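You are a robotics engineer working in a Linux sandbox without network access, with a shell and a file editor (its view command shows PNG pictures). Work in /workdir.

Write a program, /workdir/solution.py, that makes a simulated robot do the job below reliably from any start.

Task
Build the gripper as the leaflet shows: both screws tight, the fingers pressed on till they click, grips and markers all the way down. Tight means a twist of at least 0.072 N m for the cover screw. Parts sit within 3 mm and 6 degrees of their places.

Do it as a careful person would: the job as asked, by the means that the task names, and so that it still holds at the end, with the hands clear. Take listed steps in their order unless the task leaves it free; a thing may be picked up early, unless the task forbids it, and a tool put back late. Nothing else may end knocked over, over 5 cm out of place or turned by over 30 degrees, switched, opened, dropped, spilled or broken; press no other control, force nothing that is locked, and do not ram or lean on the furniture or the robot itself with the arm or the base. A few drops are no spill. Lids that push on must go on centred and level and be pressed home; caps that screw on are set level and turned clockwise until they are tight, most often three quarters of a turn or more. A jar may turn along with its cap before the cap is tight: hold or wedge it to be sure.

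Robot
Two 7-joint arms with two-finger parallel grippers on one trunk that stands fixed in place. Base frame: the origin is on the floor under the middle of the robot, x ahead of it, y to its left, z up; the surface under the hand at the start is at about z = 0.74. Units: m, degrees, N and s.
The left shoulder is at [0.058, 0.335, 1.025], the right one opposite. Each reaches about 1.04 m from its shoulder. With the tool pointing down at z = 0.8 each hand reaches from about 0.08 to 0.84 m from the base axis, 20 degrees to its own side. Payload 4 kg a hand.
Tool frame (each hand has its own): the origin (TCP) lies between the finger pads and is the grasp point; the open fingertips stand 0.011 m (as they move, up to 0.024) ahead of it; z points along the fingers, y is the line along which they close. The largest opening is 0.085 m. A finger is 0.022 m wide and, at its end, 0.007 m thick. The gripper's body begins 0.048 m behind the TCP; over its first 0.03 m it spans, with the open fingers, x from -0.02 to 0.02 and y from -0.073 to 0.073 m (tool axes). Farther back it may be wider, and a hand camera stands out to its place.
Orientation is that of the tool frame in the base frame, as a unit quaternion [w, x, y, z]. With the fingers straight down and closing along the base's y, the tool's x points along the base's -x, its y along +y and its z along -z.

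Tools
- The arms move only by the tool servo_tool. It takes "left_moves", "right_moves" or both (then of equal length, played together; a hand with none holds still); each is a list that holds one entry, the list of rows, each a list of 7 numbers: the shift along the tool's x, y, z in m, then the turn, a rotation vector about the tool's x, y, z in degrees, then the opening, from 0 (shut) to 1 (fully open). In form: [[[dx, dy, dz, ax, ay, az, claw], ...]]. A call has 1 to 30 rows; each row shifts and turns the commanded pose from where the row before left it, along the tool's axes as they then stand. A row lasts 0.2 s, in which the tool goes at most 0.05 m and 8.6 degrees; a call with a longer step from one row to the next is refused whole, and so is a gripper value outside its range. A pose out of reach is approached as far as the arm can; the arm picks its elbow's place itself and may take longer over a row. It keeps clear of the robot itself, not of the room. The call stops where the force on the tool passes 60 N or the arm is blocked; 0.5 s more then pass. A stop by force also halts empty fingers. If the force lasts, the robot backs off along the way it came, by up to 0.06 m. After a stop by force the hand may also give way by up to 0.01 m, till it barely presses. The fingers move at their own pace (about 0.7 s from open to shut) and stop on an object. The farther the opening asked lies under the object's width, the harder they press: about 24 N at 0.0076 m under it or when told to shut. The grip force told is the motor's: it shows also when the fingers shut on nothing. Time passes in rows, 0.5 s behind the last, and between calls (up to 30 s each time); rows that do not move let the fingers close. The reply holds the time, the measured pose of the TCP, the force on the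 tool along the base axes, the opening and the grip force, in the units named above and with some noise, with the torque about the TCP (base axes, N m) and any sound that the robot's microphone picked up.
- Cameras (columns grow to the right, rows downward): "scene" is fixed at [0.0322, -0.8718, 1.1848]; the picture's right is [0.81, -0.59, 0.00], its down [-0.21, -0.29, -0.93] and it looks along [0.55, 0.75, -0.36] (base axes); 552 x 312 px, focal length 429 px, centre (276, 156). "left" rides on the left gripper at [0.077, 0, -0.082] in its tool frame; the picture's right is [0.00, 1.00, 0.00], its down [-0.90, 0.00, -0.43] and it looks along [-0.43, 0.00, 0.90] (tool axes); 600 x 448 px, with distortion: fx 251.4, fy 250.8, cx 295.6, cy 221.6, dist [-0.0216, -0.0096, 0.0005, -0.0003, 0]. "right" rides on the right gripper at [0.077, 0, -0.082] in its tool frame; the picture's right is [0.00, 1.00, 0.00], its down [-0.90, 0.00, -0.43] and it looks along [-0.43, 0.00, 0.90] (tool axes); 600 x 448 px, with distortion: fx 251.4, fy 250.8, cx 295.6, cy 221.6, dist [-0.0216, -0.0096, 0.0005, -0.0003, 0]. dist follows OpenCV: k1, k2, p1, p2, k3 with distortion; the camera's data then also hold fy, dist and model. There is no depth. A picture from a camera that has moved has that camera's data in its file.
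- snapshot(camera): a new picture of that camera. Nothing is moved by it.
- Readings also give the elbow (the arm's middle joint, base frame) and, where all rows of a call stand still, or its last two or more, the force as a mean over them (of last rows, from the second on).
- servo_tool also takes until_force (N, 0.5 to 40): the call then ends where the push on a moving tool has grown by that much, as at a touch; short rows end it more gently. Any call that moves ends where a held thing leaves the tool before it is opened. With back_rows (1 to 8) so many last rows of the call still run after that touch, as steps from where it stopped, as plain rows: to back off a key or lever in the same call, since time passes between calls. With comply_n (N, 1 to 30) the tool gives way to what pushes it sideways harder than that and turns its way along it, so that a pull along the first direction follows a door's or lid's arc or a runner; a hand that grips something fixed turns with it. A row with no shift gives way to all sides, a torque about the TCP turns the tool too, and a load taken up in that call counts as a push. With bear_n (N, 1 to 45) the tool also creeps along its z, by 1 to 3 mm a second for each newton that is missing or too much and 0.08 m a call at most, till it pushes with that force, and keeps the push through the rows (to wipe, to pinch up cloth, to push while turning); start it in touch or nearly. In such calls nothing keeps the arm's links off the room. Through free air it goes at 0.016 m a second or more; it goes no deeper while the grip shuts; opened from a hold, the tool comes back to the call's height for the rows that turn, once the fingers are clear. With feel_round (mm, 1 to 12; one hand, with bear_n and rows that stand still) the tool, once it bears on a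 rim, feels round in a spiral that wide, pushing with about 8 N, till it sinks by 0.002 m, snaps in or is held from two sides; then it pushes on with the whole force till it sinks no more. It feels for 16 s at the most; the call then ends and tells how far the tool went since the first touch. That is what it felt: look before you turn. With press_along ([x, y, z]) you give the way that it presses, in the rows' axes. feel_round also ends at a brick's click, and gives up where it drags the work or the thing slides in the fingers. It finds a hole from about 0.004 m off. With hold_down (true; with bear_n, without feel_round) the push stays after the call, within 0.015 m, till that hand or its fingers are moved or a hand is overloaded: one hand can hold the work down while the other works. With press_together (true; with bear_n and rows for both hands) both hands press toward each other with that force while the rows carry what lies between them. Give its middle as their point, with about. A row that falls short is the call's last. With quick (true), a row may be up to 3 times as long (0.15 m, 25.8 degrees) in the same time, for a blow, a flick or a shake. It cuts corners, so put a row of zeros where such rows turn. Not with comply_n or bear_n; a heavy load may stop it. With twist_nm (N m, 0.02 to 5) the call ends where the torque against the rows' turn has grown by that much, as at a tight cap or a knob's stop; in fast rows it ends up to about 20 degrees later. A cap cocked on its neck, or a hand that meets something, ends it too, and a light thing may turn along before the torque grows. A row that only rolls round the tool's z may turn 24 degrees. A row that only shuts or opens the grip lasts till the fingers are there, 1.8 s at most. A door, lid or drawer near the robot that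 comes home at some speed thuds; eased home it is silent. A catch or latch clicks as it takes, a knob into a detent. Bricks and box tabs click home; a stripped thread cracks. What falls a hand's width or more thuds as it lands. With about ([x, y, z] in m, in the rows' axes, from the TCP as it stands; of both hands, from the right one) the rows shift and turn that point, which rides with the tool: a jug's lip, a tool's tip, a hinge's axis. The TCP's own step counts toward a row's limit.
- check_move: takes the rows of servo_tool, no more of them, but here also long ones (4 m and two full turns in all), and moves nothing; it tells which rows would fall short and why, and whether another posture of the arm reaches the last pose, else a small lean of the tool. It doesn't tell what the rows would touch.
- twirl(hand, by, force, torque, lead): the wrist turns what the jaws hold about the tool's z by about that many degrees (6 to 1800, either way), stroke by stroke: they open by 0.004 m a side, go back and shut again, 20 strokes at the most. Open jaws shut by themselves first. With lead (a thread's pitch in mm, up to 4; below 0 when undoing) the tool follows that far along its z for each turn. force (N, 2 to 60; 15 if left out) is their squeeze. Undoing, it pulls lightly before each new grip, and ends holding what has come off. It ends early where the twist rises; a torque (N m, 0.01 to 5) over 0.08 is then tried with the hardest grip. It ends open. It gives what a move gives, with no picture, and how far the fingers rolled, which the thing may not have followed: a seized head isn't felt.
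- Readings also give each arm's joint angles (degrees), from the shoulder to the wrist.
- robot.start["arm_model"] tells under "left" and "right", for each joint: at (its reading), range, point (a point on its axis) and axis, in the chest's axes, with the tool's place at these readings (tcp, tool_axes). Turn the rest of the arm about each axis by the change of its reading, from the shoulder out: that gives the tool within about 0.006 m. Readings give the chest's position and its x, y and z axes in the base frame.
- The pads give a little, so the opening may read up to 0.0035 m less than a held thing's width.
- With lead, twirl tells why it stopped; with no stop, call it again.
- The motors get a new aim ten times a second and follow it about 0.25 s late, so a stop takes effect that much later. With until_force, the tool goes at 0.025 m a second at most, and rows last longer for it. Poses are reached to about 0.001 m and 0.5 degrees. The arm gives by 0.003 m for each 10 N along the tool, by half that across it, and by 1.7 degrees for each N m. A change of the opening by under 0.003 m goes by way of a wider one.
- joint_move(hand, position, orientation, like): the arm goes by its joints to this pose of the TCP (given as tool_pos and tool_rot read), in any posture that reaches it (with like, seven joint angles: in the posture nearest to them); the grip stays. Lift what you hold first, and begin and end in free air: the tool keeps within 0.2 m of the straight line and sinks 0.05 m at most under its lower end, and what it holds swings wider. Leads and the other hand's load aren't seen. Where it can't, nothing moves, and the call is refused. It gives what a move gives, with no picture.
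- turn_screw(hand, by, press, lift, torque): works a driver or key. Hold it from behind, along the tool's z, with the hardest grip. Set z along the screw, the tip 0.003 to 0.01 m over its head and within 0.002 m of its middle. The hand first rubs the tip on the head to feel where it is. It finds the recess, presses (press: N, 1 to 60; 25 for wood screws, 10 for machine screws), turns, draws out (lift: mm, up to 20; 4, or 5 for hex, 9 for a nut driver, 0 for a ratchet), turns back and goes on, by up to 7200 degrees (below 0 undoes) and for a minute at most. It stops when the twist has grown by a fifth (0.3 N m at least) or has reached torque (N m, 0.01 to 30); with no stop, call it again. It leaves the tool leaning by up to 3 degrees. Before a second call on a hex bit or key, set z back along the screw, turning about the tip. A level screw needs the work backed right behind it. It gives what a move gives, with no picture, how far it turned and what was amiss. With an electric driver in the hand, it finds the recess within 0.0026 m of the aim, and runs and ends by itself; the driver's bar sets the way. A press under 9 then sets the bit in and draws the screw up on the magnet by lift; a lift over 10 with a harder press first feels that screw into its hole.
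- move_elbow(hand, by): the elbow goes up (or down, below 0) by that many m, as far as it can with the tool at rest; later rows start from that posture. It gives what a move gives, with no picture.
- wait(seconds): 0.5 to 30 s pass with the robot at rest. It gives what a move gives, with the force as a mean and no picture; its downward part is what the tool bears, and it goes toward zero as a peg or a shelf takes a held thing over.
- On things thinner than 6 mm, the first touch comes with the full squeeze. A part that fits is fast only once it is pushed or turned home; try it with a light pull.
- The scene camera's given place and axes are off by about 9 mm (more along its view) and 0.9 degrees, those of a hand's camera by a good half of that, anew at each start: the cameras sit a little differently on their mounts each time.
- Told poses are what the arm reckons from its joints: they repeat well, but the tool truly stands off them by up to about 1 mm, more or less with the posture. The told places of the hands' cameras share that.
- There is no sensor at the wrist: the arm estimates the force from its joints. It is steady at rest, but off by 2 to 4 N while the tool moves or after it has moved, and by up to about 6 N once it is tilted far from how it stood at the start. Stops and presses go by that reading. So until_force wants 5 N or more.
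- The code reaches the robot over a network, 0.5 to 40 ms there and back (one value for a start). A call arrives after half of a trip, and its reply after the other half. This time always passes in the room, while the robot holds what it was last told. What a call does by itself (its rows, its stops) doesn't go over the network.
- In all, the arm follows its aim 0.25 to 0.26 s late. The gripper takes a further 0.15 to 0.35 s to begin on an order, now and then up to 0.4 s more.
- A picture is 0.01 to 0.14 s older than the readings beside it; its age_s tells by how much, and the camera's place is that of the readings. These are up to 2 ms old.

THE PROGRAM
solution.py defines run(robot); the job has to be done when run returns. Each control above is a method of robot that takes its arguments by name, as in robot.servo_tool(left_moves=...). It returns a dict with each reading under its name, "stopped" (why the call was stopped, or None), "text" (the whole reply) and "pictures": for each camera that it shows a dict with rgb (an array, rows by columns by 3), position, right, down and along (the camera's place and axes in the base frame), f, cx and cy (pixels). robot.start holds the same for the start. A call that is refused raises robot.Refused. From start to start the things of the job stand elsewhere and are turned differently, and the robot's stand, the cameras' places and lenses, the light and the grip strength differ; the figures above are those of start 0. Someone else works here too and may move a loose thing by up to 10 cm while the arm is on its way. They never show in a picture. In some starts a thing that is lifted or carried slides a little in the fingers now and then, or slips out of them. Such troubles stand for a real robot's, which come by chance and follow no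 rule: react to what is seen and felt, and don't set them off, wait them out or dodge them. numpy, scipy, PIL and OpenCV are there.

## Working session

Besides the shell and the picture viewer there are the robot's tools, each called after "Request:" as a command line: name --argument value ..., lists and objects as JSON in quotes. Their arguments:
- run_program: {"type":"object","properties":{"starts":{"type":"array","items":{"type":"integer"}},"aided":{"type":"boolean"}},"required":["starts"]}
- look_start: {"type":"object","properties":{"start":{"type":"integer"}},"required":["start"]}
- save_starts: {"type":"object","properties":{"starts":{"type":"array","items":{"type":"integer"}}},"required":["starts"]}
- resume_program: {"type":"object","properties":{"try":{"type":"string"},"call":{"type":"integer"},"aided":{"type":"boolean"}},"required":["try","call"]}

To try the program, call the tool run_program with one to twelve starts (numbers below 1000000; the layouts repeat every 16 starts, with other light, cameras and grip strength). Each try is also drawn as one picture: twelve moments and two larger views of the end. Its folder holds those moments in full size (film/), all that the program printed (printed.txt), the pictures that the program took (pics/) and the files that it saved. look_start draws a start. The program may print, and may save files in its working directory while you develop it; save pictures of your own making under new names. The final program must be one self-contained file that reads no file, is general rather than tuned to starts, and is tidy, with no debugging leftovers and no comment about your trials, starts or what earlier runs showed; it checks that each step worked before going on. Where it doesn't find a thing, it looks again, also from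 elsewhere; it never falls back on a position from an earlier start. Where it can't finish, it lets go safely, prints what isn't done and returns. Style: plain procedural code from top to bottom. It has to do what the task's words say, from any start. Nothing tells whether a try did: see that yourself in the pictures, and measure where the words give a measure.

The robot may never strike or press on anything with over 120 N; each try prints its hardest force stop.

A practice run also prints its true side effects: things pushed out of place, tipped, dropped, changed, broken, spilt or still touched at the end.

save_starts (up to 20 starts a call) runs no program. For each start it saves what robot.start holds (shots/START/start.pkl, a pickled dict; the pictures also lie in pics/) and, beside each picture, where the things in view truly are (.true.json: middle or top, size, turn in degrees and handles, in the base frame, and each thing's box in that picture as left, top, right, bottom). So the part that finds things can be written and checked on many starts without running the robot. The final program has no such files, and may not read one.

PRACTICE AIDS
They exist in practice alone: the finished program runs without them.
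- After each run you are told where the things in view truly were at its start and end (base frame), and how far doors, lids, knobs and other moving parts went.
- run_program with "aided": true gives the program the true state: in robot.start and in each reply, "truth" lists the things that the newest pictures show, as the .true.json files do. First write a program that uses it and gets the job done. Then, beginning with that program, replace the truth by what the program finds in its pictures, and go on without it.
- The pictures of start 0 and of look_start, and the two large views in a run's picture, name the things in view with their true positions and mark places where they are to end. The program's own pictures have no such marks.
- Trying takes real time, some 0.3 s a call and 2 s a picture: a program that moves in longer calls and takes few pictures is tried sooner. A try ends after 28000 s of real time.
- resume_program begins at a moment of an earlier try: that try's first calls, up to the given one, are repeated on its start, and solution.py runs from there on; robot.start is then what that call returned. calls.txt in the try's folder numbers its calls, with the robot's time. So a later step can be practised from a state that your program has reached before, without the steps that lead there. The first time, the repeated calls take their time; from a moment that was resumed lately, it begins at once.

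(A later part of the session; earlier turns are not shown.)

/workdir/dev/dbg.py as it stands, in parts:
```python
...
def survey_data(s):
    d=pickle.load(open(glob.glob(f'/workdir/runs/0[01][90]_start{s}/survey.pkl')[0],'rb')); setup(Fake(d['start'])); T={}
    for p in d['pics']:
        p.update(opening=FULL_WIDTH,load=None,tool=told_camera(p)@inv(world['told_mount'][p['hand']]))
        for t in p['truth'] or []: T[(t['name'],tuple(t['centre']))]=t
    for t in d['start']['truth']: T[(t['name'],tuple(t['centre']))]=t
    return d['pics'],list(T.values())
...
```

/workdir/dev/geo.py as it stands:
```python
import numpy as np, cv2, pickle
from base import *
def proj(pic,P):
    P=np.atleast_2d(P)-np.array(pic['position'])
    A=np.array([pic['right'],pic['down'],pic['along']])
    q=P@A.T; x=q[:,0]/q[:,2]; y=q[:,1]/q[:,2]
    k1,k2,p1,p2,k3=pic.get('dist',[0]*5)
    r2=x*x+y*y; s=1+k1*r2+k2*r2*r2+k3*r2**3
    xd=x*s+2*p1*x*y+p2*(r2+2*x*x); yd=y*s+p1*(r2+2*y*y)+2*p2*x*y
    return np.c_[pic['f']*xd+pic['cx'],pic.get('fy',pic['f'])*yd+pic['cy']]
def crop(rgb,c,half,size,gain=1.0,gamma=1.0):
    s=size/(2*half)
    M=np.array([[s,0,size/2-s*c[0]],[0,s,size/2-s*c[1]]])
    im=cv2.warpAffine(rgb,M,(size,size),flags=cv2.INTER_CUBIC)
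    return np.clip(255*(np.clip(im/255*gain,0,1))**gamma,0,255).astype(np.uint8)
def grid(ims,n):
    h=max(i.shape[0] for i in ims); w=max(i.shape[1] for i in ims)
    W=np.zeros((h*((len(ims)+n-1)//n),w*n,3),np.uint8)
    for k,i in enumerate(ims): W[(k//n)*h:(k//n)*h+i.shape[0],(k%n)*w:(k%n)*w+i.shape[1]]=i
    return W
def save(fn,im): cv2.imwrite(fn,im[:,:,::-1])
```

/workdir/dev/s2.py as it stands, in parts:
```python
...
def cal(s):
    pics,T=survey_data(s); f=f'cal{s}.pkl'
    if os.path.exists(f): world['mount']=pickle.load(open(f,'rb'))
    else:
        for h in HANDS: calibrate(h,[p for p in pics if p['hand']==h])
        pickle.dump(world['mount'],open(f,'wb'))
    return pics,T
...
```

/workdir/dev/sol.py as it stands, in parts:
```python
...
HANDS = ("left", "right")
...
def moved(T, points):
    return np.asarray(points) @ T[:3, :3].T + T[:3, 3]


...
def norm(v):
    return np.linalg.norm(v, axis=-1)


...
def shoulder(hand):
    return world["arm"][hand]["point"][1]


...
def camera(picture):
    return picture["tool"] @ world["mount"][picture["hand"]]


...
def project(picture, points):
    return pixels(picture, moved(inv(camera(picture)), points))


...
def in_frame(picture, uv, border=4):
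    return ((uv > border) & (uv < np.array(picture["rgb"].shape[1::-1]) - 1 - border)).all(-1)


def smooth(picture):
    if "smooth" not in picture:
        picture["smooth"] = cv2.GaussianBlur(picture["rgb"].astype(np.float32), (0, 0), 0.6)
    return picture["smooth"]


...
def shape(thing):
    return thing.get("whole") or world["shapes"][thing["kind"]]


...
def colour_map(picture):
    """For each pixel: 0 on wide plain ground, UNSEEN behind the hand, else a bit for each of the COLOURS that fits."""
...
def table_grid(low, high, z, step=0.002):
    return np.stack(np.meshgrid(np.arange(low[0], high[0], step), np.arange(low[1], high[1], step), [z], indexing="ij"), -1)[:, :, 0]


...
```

```bash
cd /workdir && cat build.py dev/h_base.py dev/h_proto.py dev/h_x1.py dev/h_survey.py dev/dbg.py dev/showp.py dev/s2.py dev/s6.py; rm -f dev/m?.pkl; ls runs; ls shots/0; df -h /workdir | tail -1
```

```text
import sys,glob
src=''.join(open(f).read().rstrip('\n')+'\n\n' for f in sorted(glob.glob('/workdir/src/*.py'))).rstrip('\n')+'\n'
open('/workdir/dev/sol.py','w').write(src)
for f in sys.argv[1:]: src+='\n\n'+open(f'/workdir/dev/{f}.py').read()
open('/workdir/solution.py','w').write(src)
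print(len(src.split('\n')),'lines')
import pickle,sys,time,os
NAMES={'gripper housing':'housing','servo':'servo','pinion':'pinion','jaw rack':'rack','slotted cover':'cover','finger grip':'grip','finger marker':'marker','cover screw':'screw','gripper finger':'finger'}
OFFS={'rack':(-28.0,5.85),'finger':(10.7,0)}
LOG=[]; CALLS=[0]; TRUTH={}
def true_pose(t):
    k=NAMES[t['name']]; o=OFFS.get(k,(0,0))
    return shift(t['centre'][0],t['centre'][1],t['foot_top_z'][0])@turn('z',t['yaw'])@shift(o[0]*MM,o[1]*MM)
def f6(T): return ' '.join('%.2f'%v for v in np.r_[T[:3,3]*1e3,Rotation.from_matrix(T[:3,:3]).as_rotvec(degrees=True)])
def say(tag,*a):
    if a and isinstance(a[0],dict):
        thing,T,sup=a[:3]; F=a[3] if len(a)>3 else None
        d=inv(thing['pose'])@T if F is None else inv(F)@T@inv(thing['pose'])@F
        if F is not None: d[:3,3]=(inv(F)@T)[:3,3]-(inv(F)@thing['pose'])[:3,3]
        print(CALLS[0],tag,thing['kind'],'sup %.2f'%sup,'d',f6(d),'| at',f6(T if F is None else inv(F)@T))
        LOG.append((CALLS[0],tag,thing['kind'],T,sup,thing['pose']))
    else: print(CALLS[0],tag,*[np.round(v,4) if isinstance(v,(float,np.ndarray)) else v for v in a])
class Spy:
    def __init__(s,robot): s.robot=robot; s.start=robot.start; s.Refused=robot.Refused
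    def __getattr__(s,name):
        def call(**kw):
            r=getattr(s.robot,name)(**kw); CALLS[0]+=1
            if 'truth' in r: TRUTH['now']=r['truth']
            for l in r.get('text','').split('\n'):
                if l and not l.startswith(('left_','right_','t:','chest','truth','stopped: None','left joints allow','right joints allow')) and name!='snapshot': print(CALLS[0],'   >',l[:250])
            return r
        return call
_look=look
def look(hand):
    p=_look(hand); os.makedirs('p',exist_ok=True)
    st=dict(things=[(t['kind'],t['pose']) for t in world['things']],built=[(t['kind'],t['seat']) for t in world['built']],held={h:(t['kind'],t['in_hand']) for h,t in world['held'].items() if t},mount=dict(world['mount']),table=world['table'])
    pickle.dump(dict(p,state=st,truth=TRUTH.get('now')),open('p/%04d.pkl'%CALLS[0],'wb')); return p
def checkpoint(tag):
    pickle.dump({k:v for k,v in world.items() if k not in ('robot',)}|{'calls':CALLS[0]},open('ck_%s.pkl'%tag,'wb')); print(CALLS[0],'== checkpoint',tag,'t',world['reading']['t'])
    pickle.dump(LOG,open('log.pkl','wb'))
def restore(robot,path):
    world.update(pickle.load(open(path,'rb'))); CALLS[0]=world.pop('calls'); world['robot']=Spy(robot); world['shapes']=make_shapes()
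def truth_survey():
    T={}
    for hand,ys in (('right',(-.38,-.12)),('left',(.36,.12))):
        park(other(hand)); pics=[]
        for x,z,y in ((.45,.96,ys[0]),(.66,.96,ys[0]),(.66,.96,ys[1]),(.45,.96,ys[1])):
            travel(hand,handiest(hand,[(abs(yaw)/30,tool_down((x,y,z),yaw)) for yaw in (0,-15,15,-30,30,-60,60)],z),z); pics.append(look(hand))
            for t in TRUTH['now']:
                if t['name'] in NAMES: T[(t['name'],tuple(t['centre']))]=t
        print('cal',calibrate(hand,pics))
    world['things']=[dict(kind=NAMES[t['name']],pose=true_pose(t)) for t in T.values()]
def force(hand): return np.array(world['reading'][hand+'_contact_force'])
def put(hand,parent,rel,depth,press):
    thing=world['held'][hand]; kind=thing['kind']
    seat=lambda: housing()['pose']@(parent['seat'] if parent else np.eye(4))@rel
    pts=hand_points(width(hand)+.008)
    opts=[(crowding(clearance(seat()@S@inv(thing['in_hand']),pts))+effort(hand,seat()@S@inv(thing['in_hand'])),k) for k,S in enumerate(alike(kind))]
    rel=rel@alike(kind)[min(opts)[1]]
    goal=lambda h: seat()@shift(z=h)@inv(thing['in_hand'])
    side=goal(depth+.045)@shift(-.01,.065 if kind=='cover' else .04)
    travel(hand,side,cruise()); a=look(hand); check_hold(hand,a); check_work([a],parent)
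    move(hand,goal(depth+.045)); move(hand,goal(depth+.008),still=1); b=look(hand); check_hold(hand,b); check_work([a,b],parent)
    settle(hand,goal(depth+.0015)); f0=force(hand)
    off=lambda: f6(inv(seat())@tool(hand)@thing['in_hand'])
    say('entry',off(),f0)
    why=play(hand,between(world['aim'][hand],goal(-.002),.0012),until_force=7,still=1); say('down',why,off(),force(hand)-f0)
    if press:
        for k in range(1):
            why=play(hand,between(world['aim'][hand],goal(-.012),.001),until_force=press,still=1); say('press',why,off(),force(hand)-f0,width(hand))
    thing['seat']=inv(housing()['pose'])@seat()
    return thing
def release(hand):
    thing=world['held'][hand]; look(hand)
    play(hand,[],width(hand)+.008,still=2); world['held'][hand]=None; world['built'].append(thing); rebuild()
    move(hand,shift(z=.02)@world['aim'][hand],step=.01); move(hand,world['aim'][hand]@shift(0,0,-.025),still=1); a=look(hand); check_work([a]); check_part(thing,[a],belief([1,1,.5],[1,1,3]))
def step(kind,parent,rel,depth,press=0):
    thing=min((t for t in world['things'] if t['kind']==kind),key=lambda t:norm(t['pose'][:3,3]-housing()['pose'][:3,3]))
    seat=housing()['pose']@(parent['seat'] if parent else np.eye(4))@rel
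    plan=plan_pick(thing,seat); print('=====',kind,plan[0],plan[2:]); pick(thing,*plan); put(plan[0],parent,rel,depth*MM,press); return plan[0]
def run(robot):
    setup(Spy(robot)); truth_survey(); checkpoint('survey')
    h=housing(); goal=shift(h['pose'][0,3]+.03,h['pose'][1,3],h['pose'][2,3])@turn('z',heading(h['pose'])-22)
    try:
        hd=step('servo',None,shift(z=7.8*MM),45); release(hd); servo=world['built'][-1]; checkpoint('servo')
        hd=step('pinion',servo,shift(z=34*MM)@turn('z',-heading(servo['seat'])),10); release(hd); checkpoint('pinion')
        racks=[]
        for a in (0,180):
            hd=step('rack',None,turn('z',a)@shift(-36*MM,0,42.1*MM),10.5); release(hd); racks.append(world['built'][-1]); checkpoint('rack%d'%a)
        hd=step('cover',None,shift(z=52.5*MM),23.5); release(hd); cover=world['built'][-1]; checkpoint('cover')
        hd=step('screw',cover,shift(60*MM,0,-7.7*MM),15.5); checkpoint('screw_in')
    finally: pickle.dump(LOG,open('log.pkl','wb'))
def tr(name):
    return [(t['centre'],t['yaw'],t['tilt'],t['foot_top_z']) for t in TRUTH['now'] if t['name']==name]
def run(robot):
    restore(robot,'/workdir/runs/011_start4/ck_cover.pkl')
    racks=[t for t in world['built'] if t['kind']=='rack']; fingers=[]
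    for k,r in enumerate(racks):
        hd=step('finger',r,shift(z=19.4*MM),14.5,25); release(hd); fingers.append(world['built'][-1]); print(tr('gripper finger')); checkpoint('finger%d'%k)
    for k,f in enumerate(fingers):
        hd=step('grip',f,shift(2.23*MM,0,36*MM),18.5,15); release(hd); print(tr('finger grip')); checkpoint('grip%d'%k)
    for k,f in enumerate(fingers):
        hd=step('marker',f,shift(-21.1*MM,0,13.6*MM)@turn('z',180*k),9,15); release(hd); print(tr('finger marker')); checkpoint('marker%d'%k)
    park(hd)
import pickle,time
def run(robot):
    setup(robot); out=[]; t0=time.time()
    for hand,ys in (('right',(-.38,-.12)),('left',(.36,.12))):
        park(other(hand))
        spots=[(x,z,tilt,ys[0]) for x,z,tilt in ((.42,.94,0),(.57,.94,0),(.70,.96,12))]+[(x,z,tilt,ys[1]) for x,z,tilt in ((.70,.96,12),(.57,.94,0),(.42,.94,0))]
        for x,z,tilt,y in spots:
            G=handiest(hand,[(abs(yaw)/30,tool_down((x,y,z),yaw,tilt)) for yaw in (0,-15,15,-30,30)],z)
            c,_,q=route(hand,world['aim'][hand],joints(hand),G,z)
            travel(hand,G,z)
            r=robot.snapshot(camera=hand); p=r['pictures'][hand]; p['hand']=hand; p['truth']=r.get('truth'); out.append(p)
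    pickle.dump(dict(pics=out,start=robot.start),open('survey.pkl','wb'))
import sys,pickle,time,json,glob; sys.path.insert(0,'/workdir/dev')
from sol import *
import sol
from geo import crop,grid,save
np.set_printoptions(precision=2,suppress=True,linewidth=170)
NAMES={'gripper housing':'housing','servo':'servo','pinion':'pinion','jaw rack':'rack','slotted cover':'cover','finger grip':'grip','finger marker':'marker','cover screw':'screw','gripper finger':'finger'}
OFFS={'rack':(-28.0,5.85),'finger':(10.7,0)}
def true_pose(t):
    k=NAMES[t['name']]; o=OFFS.get(k,(0,0))
    return shift(t['centre'][0],t['centre'][1],t['foot_top_z'][0])@turn('z',t['yaw'])@shift(o[0]*MM,o[1]*MM)
class Fake:
    def __init__(s,st): s.start=st
def survey_data(s):
    d=pickle.load(open(glob.glob(f'/workdir/runs/0[01][90]_start{s}/survey.pkl')[0],'rb')); setup(Fake(d['start'])); T={}
    for p in d['pics']:
        p.update(opening=FULL_WIDTH,load=None,tool=told_camera(p)@inv(world['told_mount'][p['hand']]))
        for t in p['truth'] or []: T[(t['name'],tuple(t['centre']))]=t
    for t in d['start']['truth']: T[(t['name'],tuple(t['centre']))]=t
    return d['pics'],list(T.values())
def draw(pic,items,half=None,size=400,gamma=.7,c=None,r=.9):
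    uvs=[project(pic,moved(T,sh['points'][edges_in_view(pic,sh,T,scr)])) for sh,T,scr in items]; al=np.concatenate(uvs)
    if c is None: c=(al.min(0)+al.max(0))/2 if len(al) else np.array([300.,224])
    if half is None: half=max(20,(al.max(0)-al.min(0)).max()*.6) if len(al) else 200
    im=crop(pic['rgb'],c,half,size,gamma=gamma); s=size/(2*half)
    for uv,col in zip(uvs,[(255,0,0),(0,255,255),(255,255,0),(255,0,255)]*9):
        for u in (uv-c)*s+size/2: cv2.circle(im,(int(round(u[0]*16)),int(round(u[1]*16))),int(r*16),col,-1,cv2.LINE_AA,4)
    return np.ascontiguousarray(im[::-1,::-1])
def show6(T): return np.r_[T[:3,3]*1e3,Rotation.from_matrix(T[:3,:3]).as_rotvec(degrees=True)]
from dbg import *
world['shapes']=make_shapes()
def loadp(run,n):
    p=pickle.load(open(glob.glob(f'/workdir/runs/{run}*/p/%04d.pkl'%n)[0],'rb')); world['mount']=p['state']['mount']; return p
if __name__=='__main__':
    ims=[]
    for n in sys.argv[3:]:
        p=loadp(sys.argv[2],int(n)); ims.append(np.ascontiguousarray((255*(p['rgb']/255)**.75).astype(np.uint8)[::-1,::-1]))
    save('/workdir/v/%s.png'%sys.argv[1],grid(ims,2 if len(ims)<5 else 3))
from dbg import *
import os
def cal(s):
    pics,T=survey_data(s); f=f'cal{s}.pkl'
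    if os.path.exists(f): world['mount']=pickle.load(open(f,'rb'))
    else:
        for h in HANDS: calibrate(h,[p for p in pics if p['hand']==h])
        pickle.dump(world['mount'],open(f,'wb'))
    return pics,T
def outline(picture,solids,T,image,value=1):
    for solid in solids:
        cv2.fillConvexPoly(image,cv2.convexHull(np.round(project(picture,moved(T,solid))*8).astype(np.int32)),value,shift=3)
    return image
def cutout(picture):
    """2 unknown,1 thing,0 ground"""
    image=cv2.GaussianBlur(picture['rgb'].astype(np.float32),(0,0),1.0)
    du,dv=(cv2.Sobel(image,cv2.CV_32F,k,1-k)/8 for k in (1,0))
    slope=np.sqrt((du**2+dv**2).sum(2))/(image.mean(2)/255+.25)
    hand=outline(picture,hand_solids(picture['opening'],2.0)[:-1],picture['tool'],np.zeros(slope.shape,np.uint8))>0
    noise=np.median(slope[~hand]); thr=max(5.0,3*noise)
    calm=((slope<thr)&~hand).astype(np.uint8)
    n,lab,st,cen=cv2.connectedComponentsWithStats(calm,connectivity=4)
    col=np.array([np.bincount(lab.ravel(),image[...,k].ravel(),n) for k in range(3)]).T/st[:,4:5]
    area=st[:,4]
    sat=1-col.min(1)/col.max(1)
    big=(area>1500)&(sat<.52)&(col.mean(1)>.42*np.percentile(image[~hand].mean(1),70)); big[0]=False
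    out=np.where(big[lab],0,1).astype(np.uint8); out[hand]=2
    return out,noise
if __name__=='__main__':
    s=int(sys.argv[1]); pics,T=cal(s); ims=[]
    for p in pics:
        m,nz=cutout(p); print(round(float(nz),2),end=' ')
        im=p['rgb'].copy(); im[m==0]=im[m==0]*.3+np.array([0,0,150]); im[m==2]=(90,0,0); ims.append(cv2.resize(np.ascontiguousarray(im[::-1,::-1]),None,fx=.75,fy=.75,interpolation=cv2.INTER_AREA))
    save('../v/a.png',grid(ims,3))
from s2 import cal
from dbg import *
G=[]
sol.say=lambda tag,*a: G.append(a)
def truth_of(T,kind):
    if kind=='leaflet': return [shift(t['centre'][0],t['centre'][1],.74)@turn('z',t['yaw']+90)@shift(-.099) for t in T if t['name']=='leaflet']
    if kind=='screwdriver': return [shift(t['centre'][0],t['centre'][1],.74)@turn('z',t['yaw']) for t in T if 'screwdriver' in t['name']]
    return [true_pose(t) for t in T if NAMES.get(t['name'])==kind]
def err(T,th):
    c=truth_of(T,th['kind'])
    if not c: return 0,0
    P=min(c,key=lambda P:norm(P[:3,3]-th['pose'][:3,3])); per=360/KINDS[th['kind']][1]
    return norm((P[:3,3]-th['pose'][:3,3])[:2])*1e3,(heading(th['pose'])-heading(P)+per/2)%per-per/2
if __name__=='__main__':
  for s in map(int,sys.argv[1:]):
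    pics,T=cal(s); out=[]; t00=time.time()
    for kind,(n,_,_) in KINDS.items():
        G.clear(); t0=time.time(); F=find(kind,pics,(.25,-.62),(1.0,.5)); world['things']+=F[:n]
        d=lambda th:'%.2f'%th['rating']+('!%.0f,%.0f'%err(T,th) if err(T,th)[0]>(10 if kind in('leaflet','screwdriver') else 4) or (abs(err(T,th)[1])>9 and kind not in('screw','pinion')) else '')
        out.append(kind[:6]+' '+' '.join(map(d,F[:n]))+'/%.2f'%(F[n]['rating'] if len(F)>n else 0))
    print(s,'%.0fs'%(time.time()-t00),'|'.join(out),flush=True)
    pickle.dump(world['things'],open(f'found{s}.pkl','wb'))
002_start0
003_start0
004_start0
005_start0
006_start0
007_start0
008_start0
009_start0
009_start1
009_start2
009_start3
010_start10
010_start11
010_start12
010_start13
010_start14
010_start15
010_start4
010_start5
010_start6
010_start7
010_start8
010_start9
011_start4
012_start4
013_start4
014_start4
015_start4
016_start4
017_start4
018_start4
019_start4
pics
start.pkl
/dev/vda        252G  2.2G   80G   3% /
```

View /workdir/start0/pics/000_scene.png

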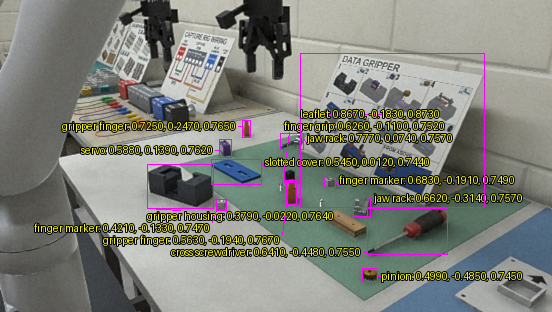

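```bash
cd /workdir/dev && ls ../runs/019_start4 ../runs/019_start4/film ../v | head -70; cat > lay.py <<'E'
from dbg import *
ims=[]
for s in range(16):
    pics,T=survey_data(s)
    im=np.full((400,520,3),255,np.uint8)
    P=lambda p:(int(260-p[1]*440),int(400-(p[0]-.2)*440))
    for x in (.4,.6,.8,1.0): cv2.line(im,P((x,.6)),P((x,-.6)),(225,225,225),1)
    for y in (-.4,-.2,0,.2,.4): cv2.line(im,P((.2,y)),P((1.1,y)),(225,225,225),1)
    for h in HANDS: cv2.circle(im,P(shoulder(h)),int(.72*440),(200,230,200),1)
    for th in pickle.load(open(f'found{s}.pkl','rb')):
        col=dict(leaflet=(160,160,160),housing=(0,0,0),cover=(0,80,255),screwdriver=(255,0,0),block=(190,150,90),servo=(150,0,200),finger=(255,130,0),pinion=(200,180,0),grip=(0,130,0),rack=(110,110,140),marker=(0,200,200),screw=(255,0,255))[th['kind']]
        for so in shape(th)['solids']:
            cv2.fillConvexPoly(im,cv2.convexHull(np.array([P(p) for p in moved(th['pose'],so)])),col)
    cv2.putText(im,str(s),(5,20),0,.7,(0,0,0),2); cv2.rectangle(im,(0,0),(519,399),(0,0,0),1)
    ims.append(im)
save('../v/a.png',grid(ims[:8],4)); save('../v/b.png',grid(ims[8:],4))
E
OMP_NUM_THREADS=1 python lay.py
```

```text
../runs/019_start4:
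calls.txt
ck_finger0.pkl
ck_finger1.pkl
ck_grip0.pkl
ck_grip1.pkl
ck_marker0.pkl
film
film.png
log.pkl
p
pics
printed.txt
solution.py

../runs/019_start4/film:
00_0s.png
01_27s.png
02_57s.png
03_75s.png
04_98s.png
05_123s.png
06_152s.png
07_190s.png
08_239s.png
09_284s.png
10_353s.png
11_424s.png

../v:
a.png
b.png
c.png
d.png
e.png
leaf.png
leaf0.png
leaf1.png
leaf2.png
scenes.png
```

View /workdir/v/a.png

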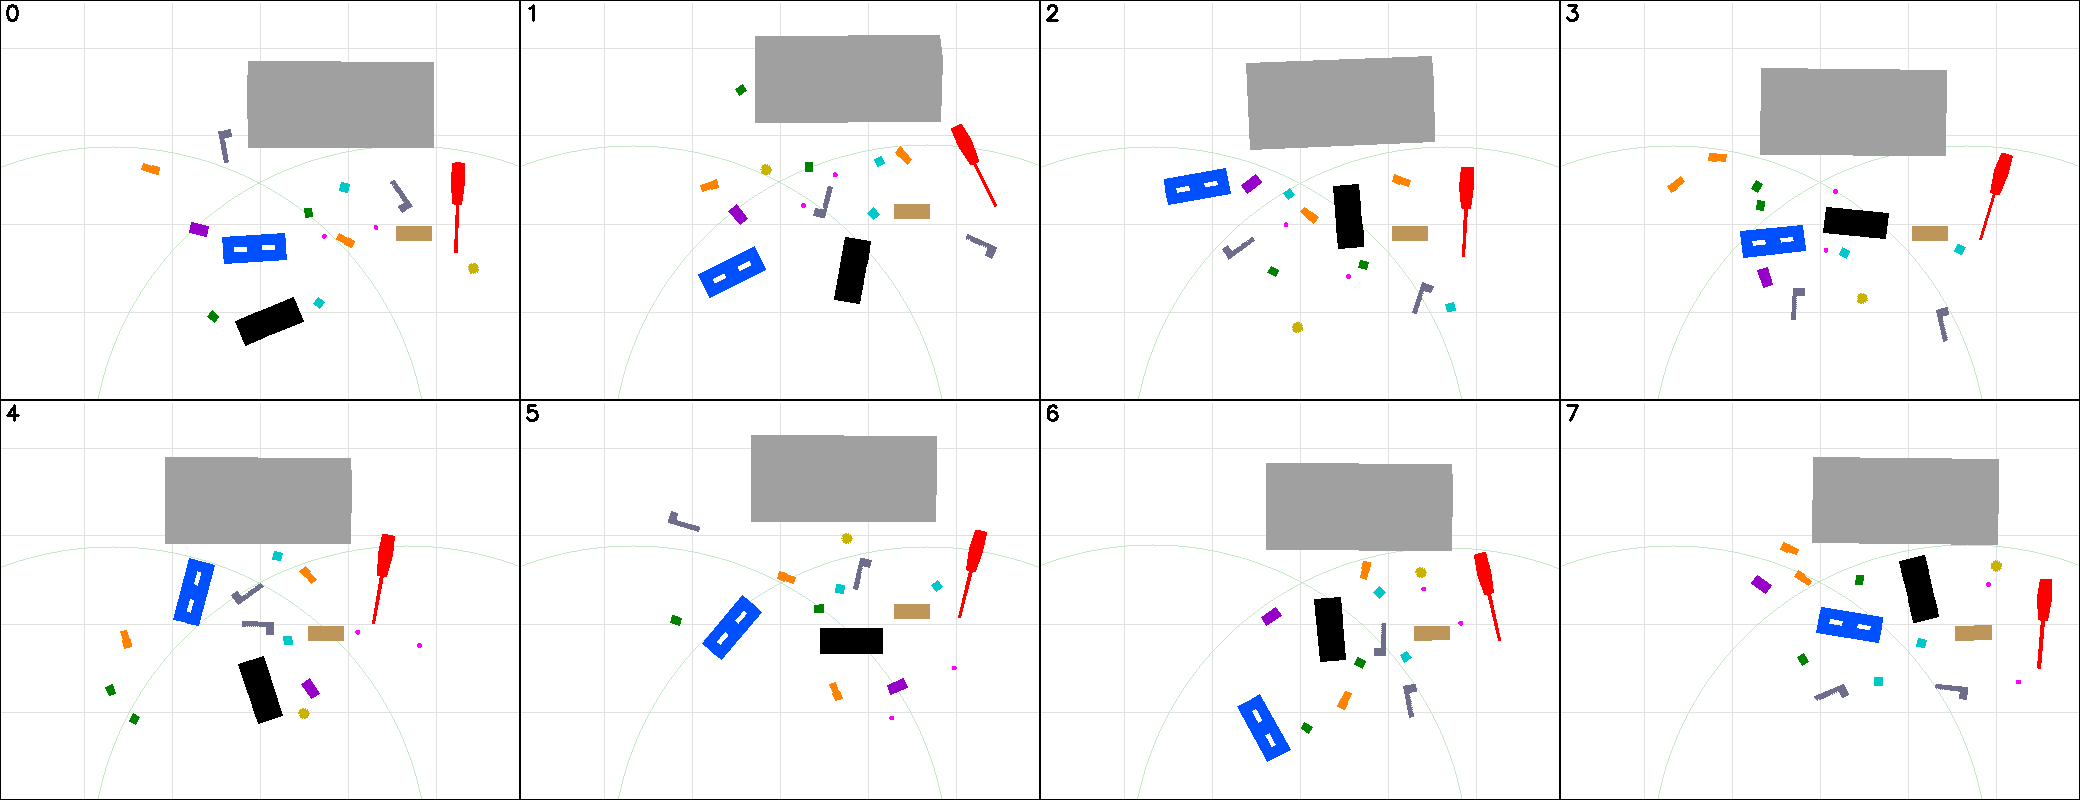

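View /workdir/v/b.png

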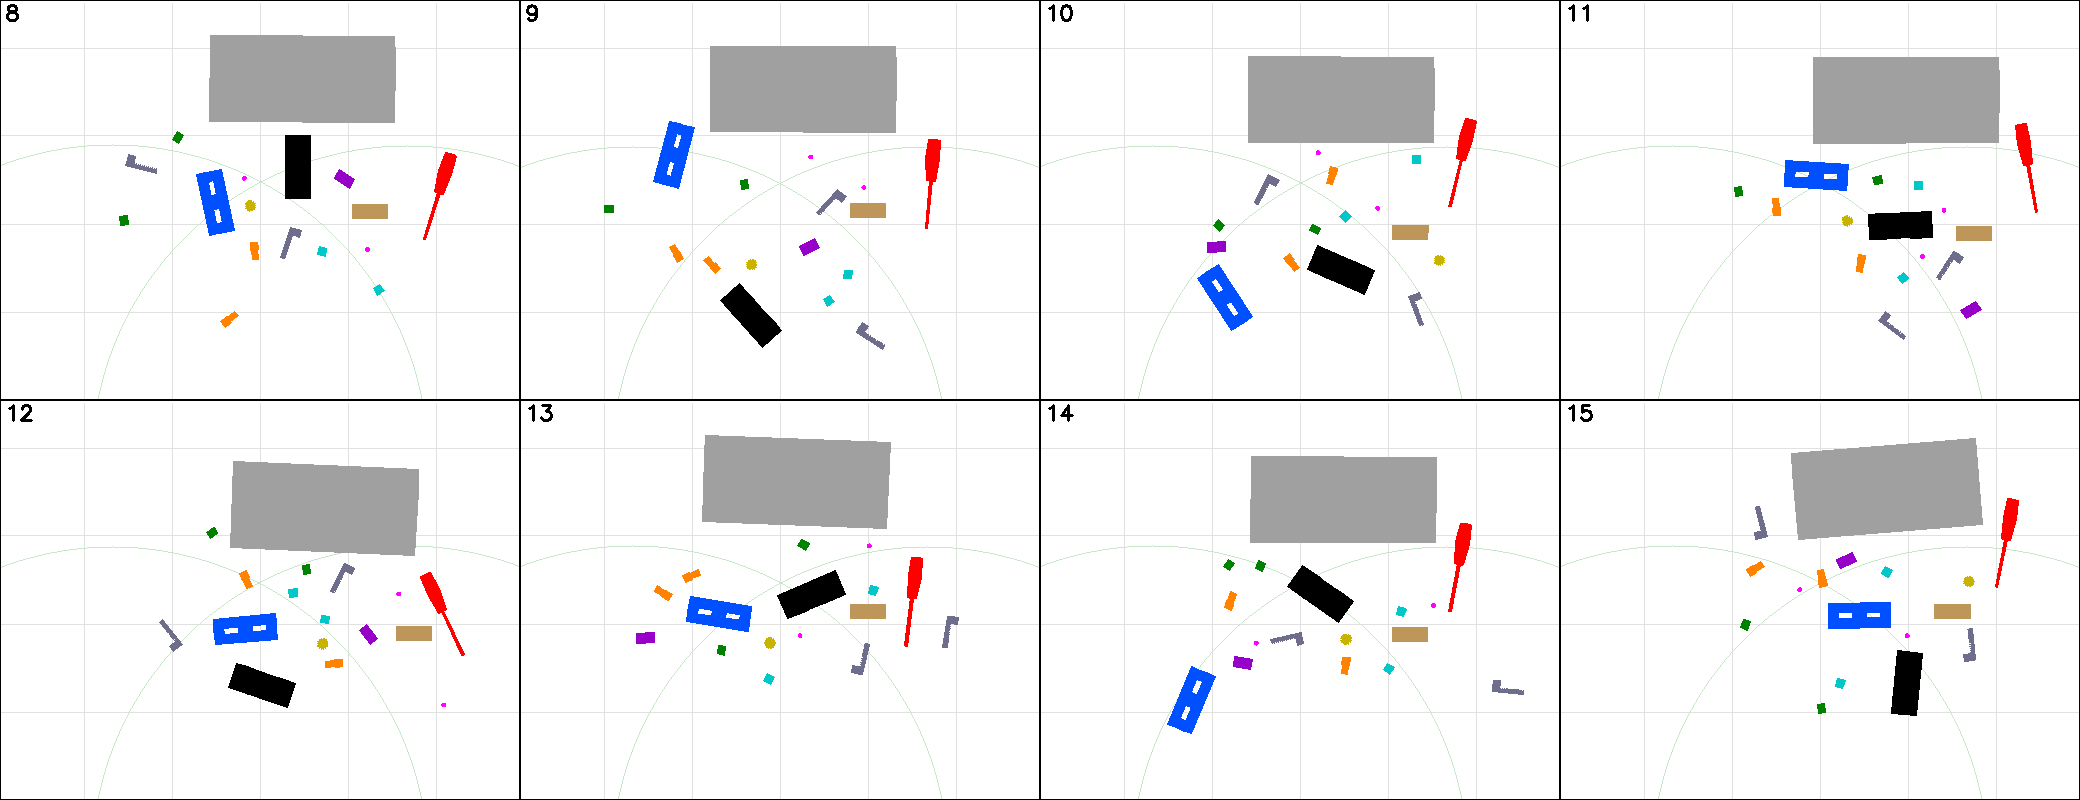

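View /workdir/v/leaf.png

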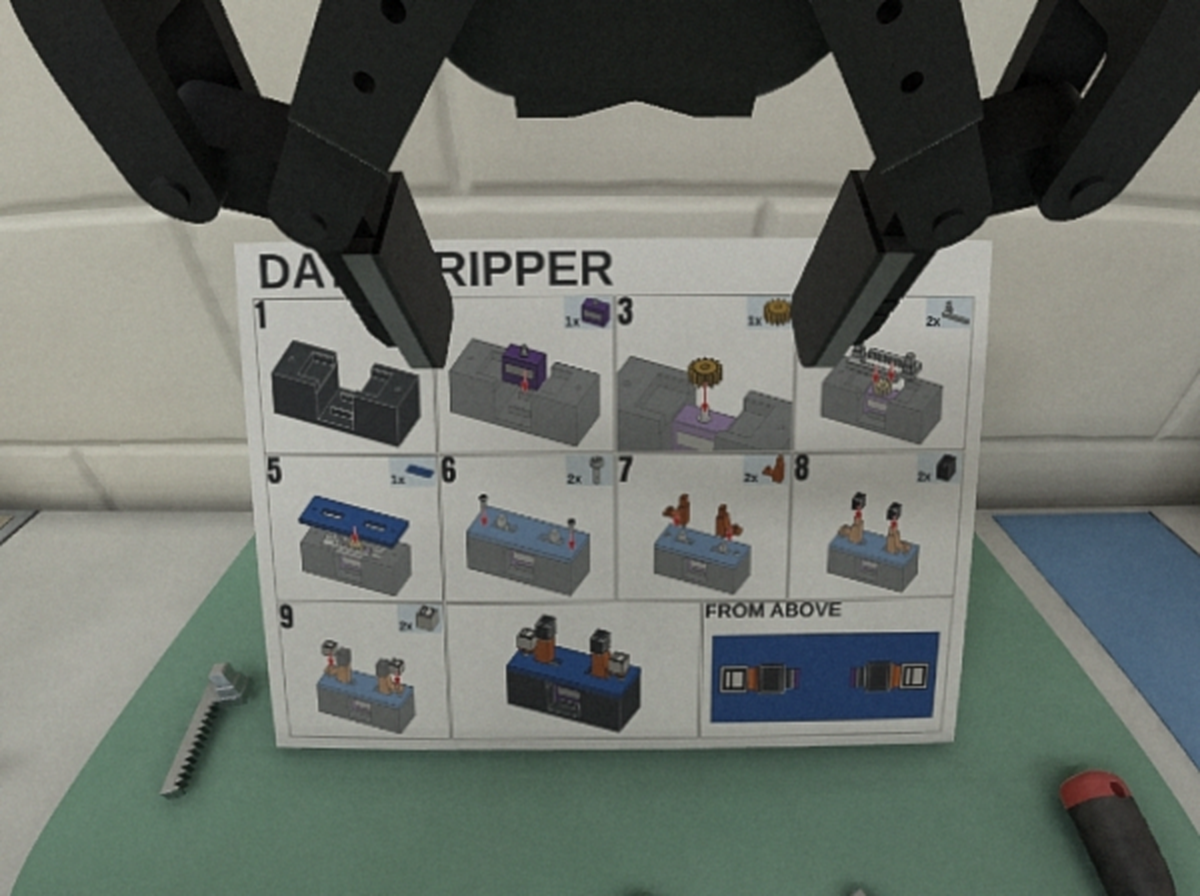

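```bash
cd /workdir/dev && cat > gm.py <<'E'
from s2 import cal
from dbg import *
ims=[]
for s in range(16):
    pics,T=cal(s)
    G=table_grid((.24,-.5),(.86,.5),.739,.004); cells=G.reshape(-1,3)
    tot=np.zeros((len(cells),3)); n=np.zeros(len(cells))
    for p in pics:
        uv=project(p,cells); ins=in_frame(p,uv,1)&(norm(cells-camera(p)[:3,3])<.5); k=np.flatnonzero(ins); at=tuple(np.round(uv[k]).astype(int).T[::-1])
        g=colour_map(p)[at]==0
        tot[k[g]]+=smooth(p)[at][g]; n[k[g]]+=1
    im=(tot/np.maximum(n,1)[:,None]).reshape(G.shape).astype(np.uint8); im[n.reshape(G.shape[:2])==0]=(255,0,0)
    im=cv2.resize(np.ascontiguousarray(im[::-1,::-1]),None,fx=1.6,fy=1.6,interpolation=cv2.INTER_NEAREST)
    for x in (.4,.6): cv2.line(im,(0,int((.86-x)*400)),(20,int((.86-x)*400)),(0,0,0),1)
    cv2.putText(im,str(s),(5,20),0,.7,(0,0,0),2); ims.append(im)
save('../v/a.png',grid(ims,4))
E
OMP_NUM_THREADS=1 python gm.py
```

```text
(no output)
```

View /workdir/v/a.png

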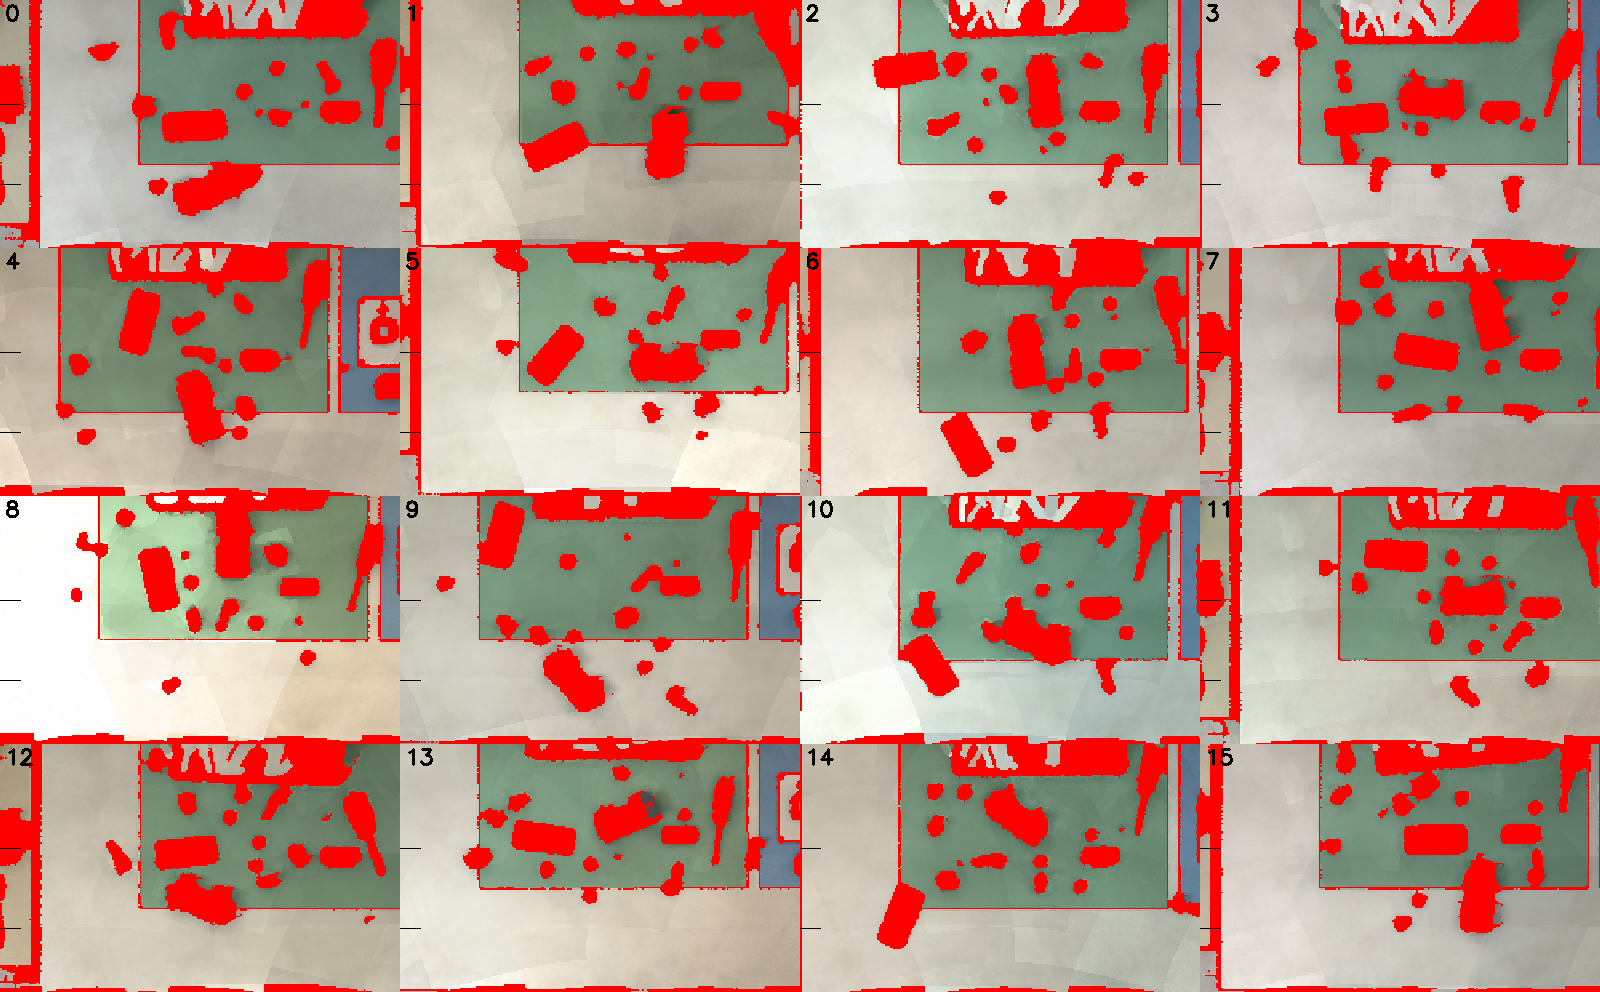

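```bash
cd /workdir/runs && cut -c1-170 011_start4/printed.txt | head -90; cut -c1-200 016_start4/printed.txt | tail -12; cat 016_start4/solution.py | tail -45
```

```text
1    > left joints allow a turn about the tool's z of: [150.0, -280.0]
2    > right joints allow a turn about the tool's z of: [360.0, -70.0]
4    > right joints allow a turn about the tool's z of: [130.0, -290.0]
5    > right joints allow a turn about the tool's z of: [20.0, -360.0]
7    > right joints allow a turn about the tool's z of: [250.0, -130.0]
8    > right joints allow a turn about the tool's z of: [350.0, -30.0]
10    > right joints allow a turn about the tool's z of: [360.0, -80.0]
cal 0.8869324
12    > right joints allow a turn about the tool's z of: [320.0, -20.0]
13    > left hand out of reach, approached as far as the arm can: row 1
14    > left joints allow a turn about the tool's z of: [60.0, -360.0]
16    > left joints allow a turn about the tool's z of: [280.0, -140.0]
17    > left joints allow a turn about the tool's z of: [360.0, -10.0]
19    > left joints allow a turn about the tool's z of: [140.0, -250.0]
20    > left joints allow a turn about the tool's z of: [30.0, -340.0]
22    > left joints allow a turn about the tool's z of: [70.0, -360.0]
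cal 0.9778895
23 == checkpoint survey t 57.3
===== servo left (0.022, 0.044)
24    > left joints allow a turn about the tool's z of: [110.0, -300.0]
25 relocate servo sup 0.90 d -0.07 0.38 -0.90 0.63 -0.44 -0.03 | at 453.27 -114.27 739.10 -0.31 -0.97 -145.02
26    > left joints allow a turn about the tool's z of: [110.0, -300.0]
27    > left joints allow a turn about the tool's z of: [110.0, -300.0]
28 between servo sup 0.91 d -0.06 -0.16 0.82 -0.37 0.37 0.18 | at 453.23 -114.09 739.92 0.01 -0.36 -144.84
29    > left joints allow a turn about the tool's z of: [110.0, -300.0]
30    > left joints allow a turn about the tool's z of: [110.0, -300.0]
31    > left joints allow a turn about the tool's z of: [110.0, -300.0]
32    > left joints allow a turn about the tool's z of: [110.0, -300.0]
33    > left joints allow a turn about the tool's z of: [110.0, -300.0]
34    > left joints allow a turn about the tool's z of: [110.0, -300.0]
34 width 0.0221 0.022
35    > left joints allow a turn about the tool's z of: [110.0, -300.0]
36    > left joints allow a turn about the tool's z of: [100.0, -350.0]
37 hold servo sup 0.87 d -0.28 0.03 0.18 -0.12 0.04 0.05 | at -0.10 0.03 41.67 179.67 0.08 -0.13
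37 work housing sup 0.84 d -0.52 -0.30 -0.44 -0.11 0.03 0.16 | at 449.60 -1.45 739.56 -0.12 0.01 18.16
38    > left joints allow a turn about the tool's z of: [100.0, -340.0]
39    > left joints allow a turn about the tool's z of: [100.0, -340.0]
40 hold servo sup 0.85 d 0.13 0.05 -0.18 -0.12 -0.08 0.01 | at 0.02 0.07 41.48 179.55 0.10 0.00
40 work housing sup 0.87 d 0.09 0.09 -0.09 -0.10 -0.00 0.02 | at 449.65 -1.34 739.47 -0.22 -0.01 18.18
41    > left joints allow a turn about the tool's z of: [100.0, -340.0]
42    > left joints allow a turn about the tool's z of: [100.0, -340.0]
43    > left joints allow a turn about the tool's z of: [100.0, -340.0]
44    > left joints allow a turn about the tool's z of: [100.0, -340.0]
45    > left joints allow a turn about the tool's z of: [100.0, -340.0]
46    > left joints allow a turn about the tool's z of: [100.0, -340.0]
46 entry -0.82 -0.34 46.55 -0.20 0.07 0.28 [-1.   1.1 -2.9]
47    > left joints allow a turn about the tool's z of: [100.0, -340.0]
48    > left joints allow a turn about the tool's z of: [100.0, -340.0]
48    > stopped in row 12 (left hand): the force on the tool changed by as much as was asked; the commanded pose now lies on the row's line, as far along as the tool got
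48 down stopped in row 12 (left hand): the force on the tool changed by as much as was asked; the commanded pose now lies on the row's line, as far along as the tool got 
50    > left joints allow a turn about the tool's z of: [100.0, -340.0]
51    > left joints allow a turn about the tool's z of: [100.0, -340.0]
52    > left joints allow a turn about the tool's z of: [100.0, -340.0]
53 work housing sup 0.89 d -0.07 0.28 0.02 0.07 -0.03 -0.00 | at 449.50 -1.09 739.49 -0.14 -0.02 18.17
53 part servo sup 0.82 d -0.01 0.07 0.29 0.11 0.16 0.12 | at -0.01 0.07 8.09 -0.25 0.18 -179.88
53 == checkpoint servo t 93.1
===== pinion left (0.023, 0.045)
54    > left joints allow a turn about the tool's z of: [150.0, -280.0]
55 relocate pinion sup 0.87 d -1.12 0.38 0.47 -0.54 0.01 -0.32 | at 396.31 -99.96 738.47 -0.47 -0.33 72.68
56    > left joints allow a turn about the tool's z of: [150.0, -280.0]
57    > left joints allow a turn about the tool's z of: [150.0, -290.0]
58 between pinion sup 0.86 d 0.05 0.07 0.11 0.21 -0.31 -0.09 | at 396.26 -99.90 738.58 -0.09 -0.46 72.60
59    > left joints allow a turn about the tool's z of: [150.0, -280.0]
60    > left joints allow a turn about the tool's z of: [150.0, -280.0]
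61    > left joints allow a turn about the tool's z of: [150.0, -280.0]
62    > left joints allow a turn about the tool's z of: [150.0, -280.0]
63    > left joints allow a turn about the tool's z of: [150.0, -280.0]
64    > left joints allow a turn about the tool's z of: [150.0, -280.0]
64 width 0.0236 0.023
65    > left joints allow a turn about the tool's z of: [150.0, -280.0]
66    > left joints allow a turn about the tool's z of: [120.0, -340.0]
67 hold pinion sup 0.84 d -0.37 -0.10 0.07 0.31 0.75 0.05 | at -0.66 -0.10 26.19 -20.22 -178.11 -0.23
67 work housing sup 0.89 d 0.08 -0.16 -0.10 -0.05 -0.02 -0.01 | at 449.62 -1.22 739.39 -0.19 -0.05 18.16
67 part servo sup 0.91 d 0.13 -0.02 -0.06 -0.02 0.14 0.52 | at 0.13 0.05 8.03 -0.47 0.14 -179.36
68    > left joints allow a turn about the tool's z of: [110.0, -330.0]
69    > left joints allow a turn about the tool's z of: [110.0, -330.0]
70 hold pinion sup 0.83 d -0.13 0.06 -0.07 -0.21 -0.73 -0.52 | at -0.78 -0.04 26.12 21.12 178.75 0.04
70 work housing sup 0.90 d -0.10 0.08 0.02 0.05 -0.01 -0.02 | at 449.50 -1.18 739.41 -0.14 -0.05 18.14
70 part servo sup 0.88 d -0.01 -0.01 -0.02 -0.12 0.15 -0.30 | at 0.12 0.04 8.01 -0.71 -0.04 -179.66
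71    > left joints allow a turn about the tool's z of: [110.0, -330.0]
72    > left joints allow a turn about the tool's z of: [110.0, -330.0]
73    > left joints allow a turn about the tool's z of: [110.0, -330.0]
74    > left joints allow a turn about the tool's z of: [110.0, -330.0]
75    > left joints allow a turn about the tool's z of: [110.0, -330.0]
76    > left joints allow a turn about the tool's z of: [110.0, -330.0]
76 entry 0.26 0.40 11.16 -0.09 -0.05 0.14 [-0.3  0.1 -0.8]
77    > left joints allow a turn about the tool's z of: [110.0, -330.0]
77 down None -0.30 -0.68 0.95 -0.10 -0.31 0.14 [-0.6  0.8  6.5]
79    > left joints allow a turn about the tool's z of: [110.0, -330.0]
80    > left joints allow a turn about the tool's z of: [110.0, -330.0]
0 0.22 True ang -28 -0.04 [([0.387, -0.011, 0.793], 65.0, 1)] [([0.447, -0.005, 0.766], 6.0, 1)]
0.015 0.08 False ang 40 -0.08 [([0.387, -0.011, 0.793], 65.0, 2)] [([0.447, -0.005, 0.766], 6.0, 2)]
0.015 0.12 False ang 40 -0.14 [([0.387, -0.011, 0.793], 65.0, 2)] [([0.447, -0.005, 0.766], 6.0, 2)]
0.015 0.16 False ang 40 0.11 [([0.387, -0.011, 0.793], 65.0, 2)] [([0.447, -0.005, 0.766], 6.0, 2)]
0.015 0.22 False ang 40 -0.12 [([0.387, -0.011, 0.793], 65.0, 2)] [([0.447, -0.005, 0.766], 6.0, 2)]
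532 == checkpoint pre t 715.5
[  3.3  74.1 -89.3 100.5  74.2  86.4 -67.9]
533    > fingers rolled: 31.0
533    > strokes: 2
533    > stopped: the twist at the wrist rose to the torque asked for
[  3.4  69.1 -83.6 101.   70.5  80.  -76.5] ang -14 728.6 [([0.386, -0.013, 0.793], 65.0, 2)] [([0.446, -0.005, 0.766], 7.0, 1)]
534 == checkpoint tw t 728.6
    say('entry',off(),f0)
    why=play(hand,between(world['aim'][hand],goal(-.002),.0012),until_force=7,still=1); say('down',why,off(),force(hand)-f0)
    if press:
        for k in range(1):
            why=play(hand,between(world['aim'][hand],goal(-.012),.001),until_force=press,still=1); say('press',why,off(),force(hand)-f0,width(hand))
    thing['seat']=inv(housing()['pose'])@seat()
    return thing
def release(hand):
    thing=world['held'][hand]; look(hand)
    play(hand,[],width(hand)+.008,still=2); world['held'][hand]=None; world['built'].append(thing); rebuild()
    move(hand,shift(z=.02)@world['aim'][hand],step=.01); move(hand,world['aim'][hand]@shift(0,0,-.025),still=1); a=look(hand); check_work([a]); check_part(thing,[a],belief([1,1,.5],[1,1,3]))
def step(kind,parent,rel,depth,press=0):
    thing=min((t for t in world['things'] if t['kind']==kind),key=lambda t:norm(t['pose'][:3,3]-housing()['pose'][:3,3]))
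    seat=housing()['pose']@(parent['seat'] if parent else np.eye(4))@rel
    plan=plan_pick(thing,seat); print('=====',kind,plan[0],plan[2:]); pick(thing,*plan); put(plan[0],parent,rel,depth*MM,press); return plan[0]
def run(robot):
    setup(Spy(robot)); truth_survey(); checkpoint('survey')
    h=housing(); goal=shift(h['pose'][0,3]+.03,h['pose'][1,3],h['pose'][2,3])@turn('z',heading(h['pose'])-22)
    try:
        hd=step('servo',None,shift(z=7.8*MM),45); release(hd); servo=world['built'][-1]; checkpoint('servo')
        hd=step('pinion',servo,shift(z=34*MM)@turn('z',-heading(servo['seat'])),10); release(hd); checkpoint('pinion')
        racks=[]
        for a in (0,180):
            hd=step('rack',None,turn('z',a)@shift(-36*MM,0,42.1*MM),10.5); release(hd); racks.append(world['built'][-1]); checkpoint('rack%d'%a)
        hd=step('cover',None,shift(z=52.5*MM),23.5); release(hd); cover=world['built'][-1]; checkpoint('cover')
        hd=step('screw',cover,shift(60*MM,0,-7.7*MM),15.5); checkpoint('screw_in')
    finally: pickle.dump(LOG,open('log.pkl','wb'))


def tr(name):
    return [(t['centre'],t['yaw'],t['tilt']) for t in TRUTH['now'] if t['name']==name]
def run(robot):
    restore(robot,'/workdir/runs/015_start4/ck_tw1.pkl'); hd='right'
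    B=world['aim'][hd]
    for shut in (0,.015):
      for lim in (.08,.12,.16,.22):
        play(hd,between(world['aim'][hd],B@turn('z',-40),degrees=14),still=1); trust_reading(hd,.5)
        play(hd,[],shut,still=1)
        A=world['aim'][hd]@shift(z=.002*(shut==0)); play(hd,[A],still=1)
        why=play(hd,between(A,A@turn('z',80),degrees=5),twist_nm=lim)
        print(shut,lim,bool(why),'ang %.0f'%heading(inv(B)@tool(hd)),world['reading'][hd+'_ft_torque'][2],tr('cover screw')[:1],tr('gripper housing'))
        play(hd,[],.015,still=1); play(hd,[pose(world['aim'][hd][:3,:3],B[:3,3])],still=1)
    play(hd,between(world['aim'][hd],B@turn('z',-25),degrees=14),still=1); checkpoint('pre'); print(joints(hd))
    r=act('twirl',hand=hd,by=50,force=15,lead=0.7,torque=.1); print(joints(hd),'ang %.0f'%heading(inv(B)@tool(hd)),r['t'],tr('cover screw')[:1],tr('gripper housing'))
    world['aim'][hd]=tool(hd); look(hd); checkpoint('tw')
```

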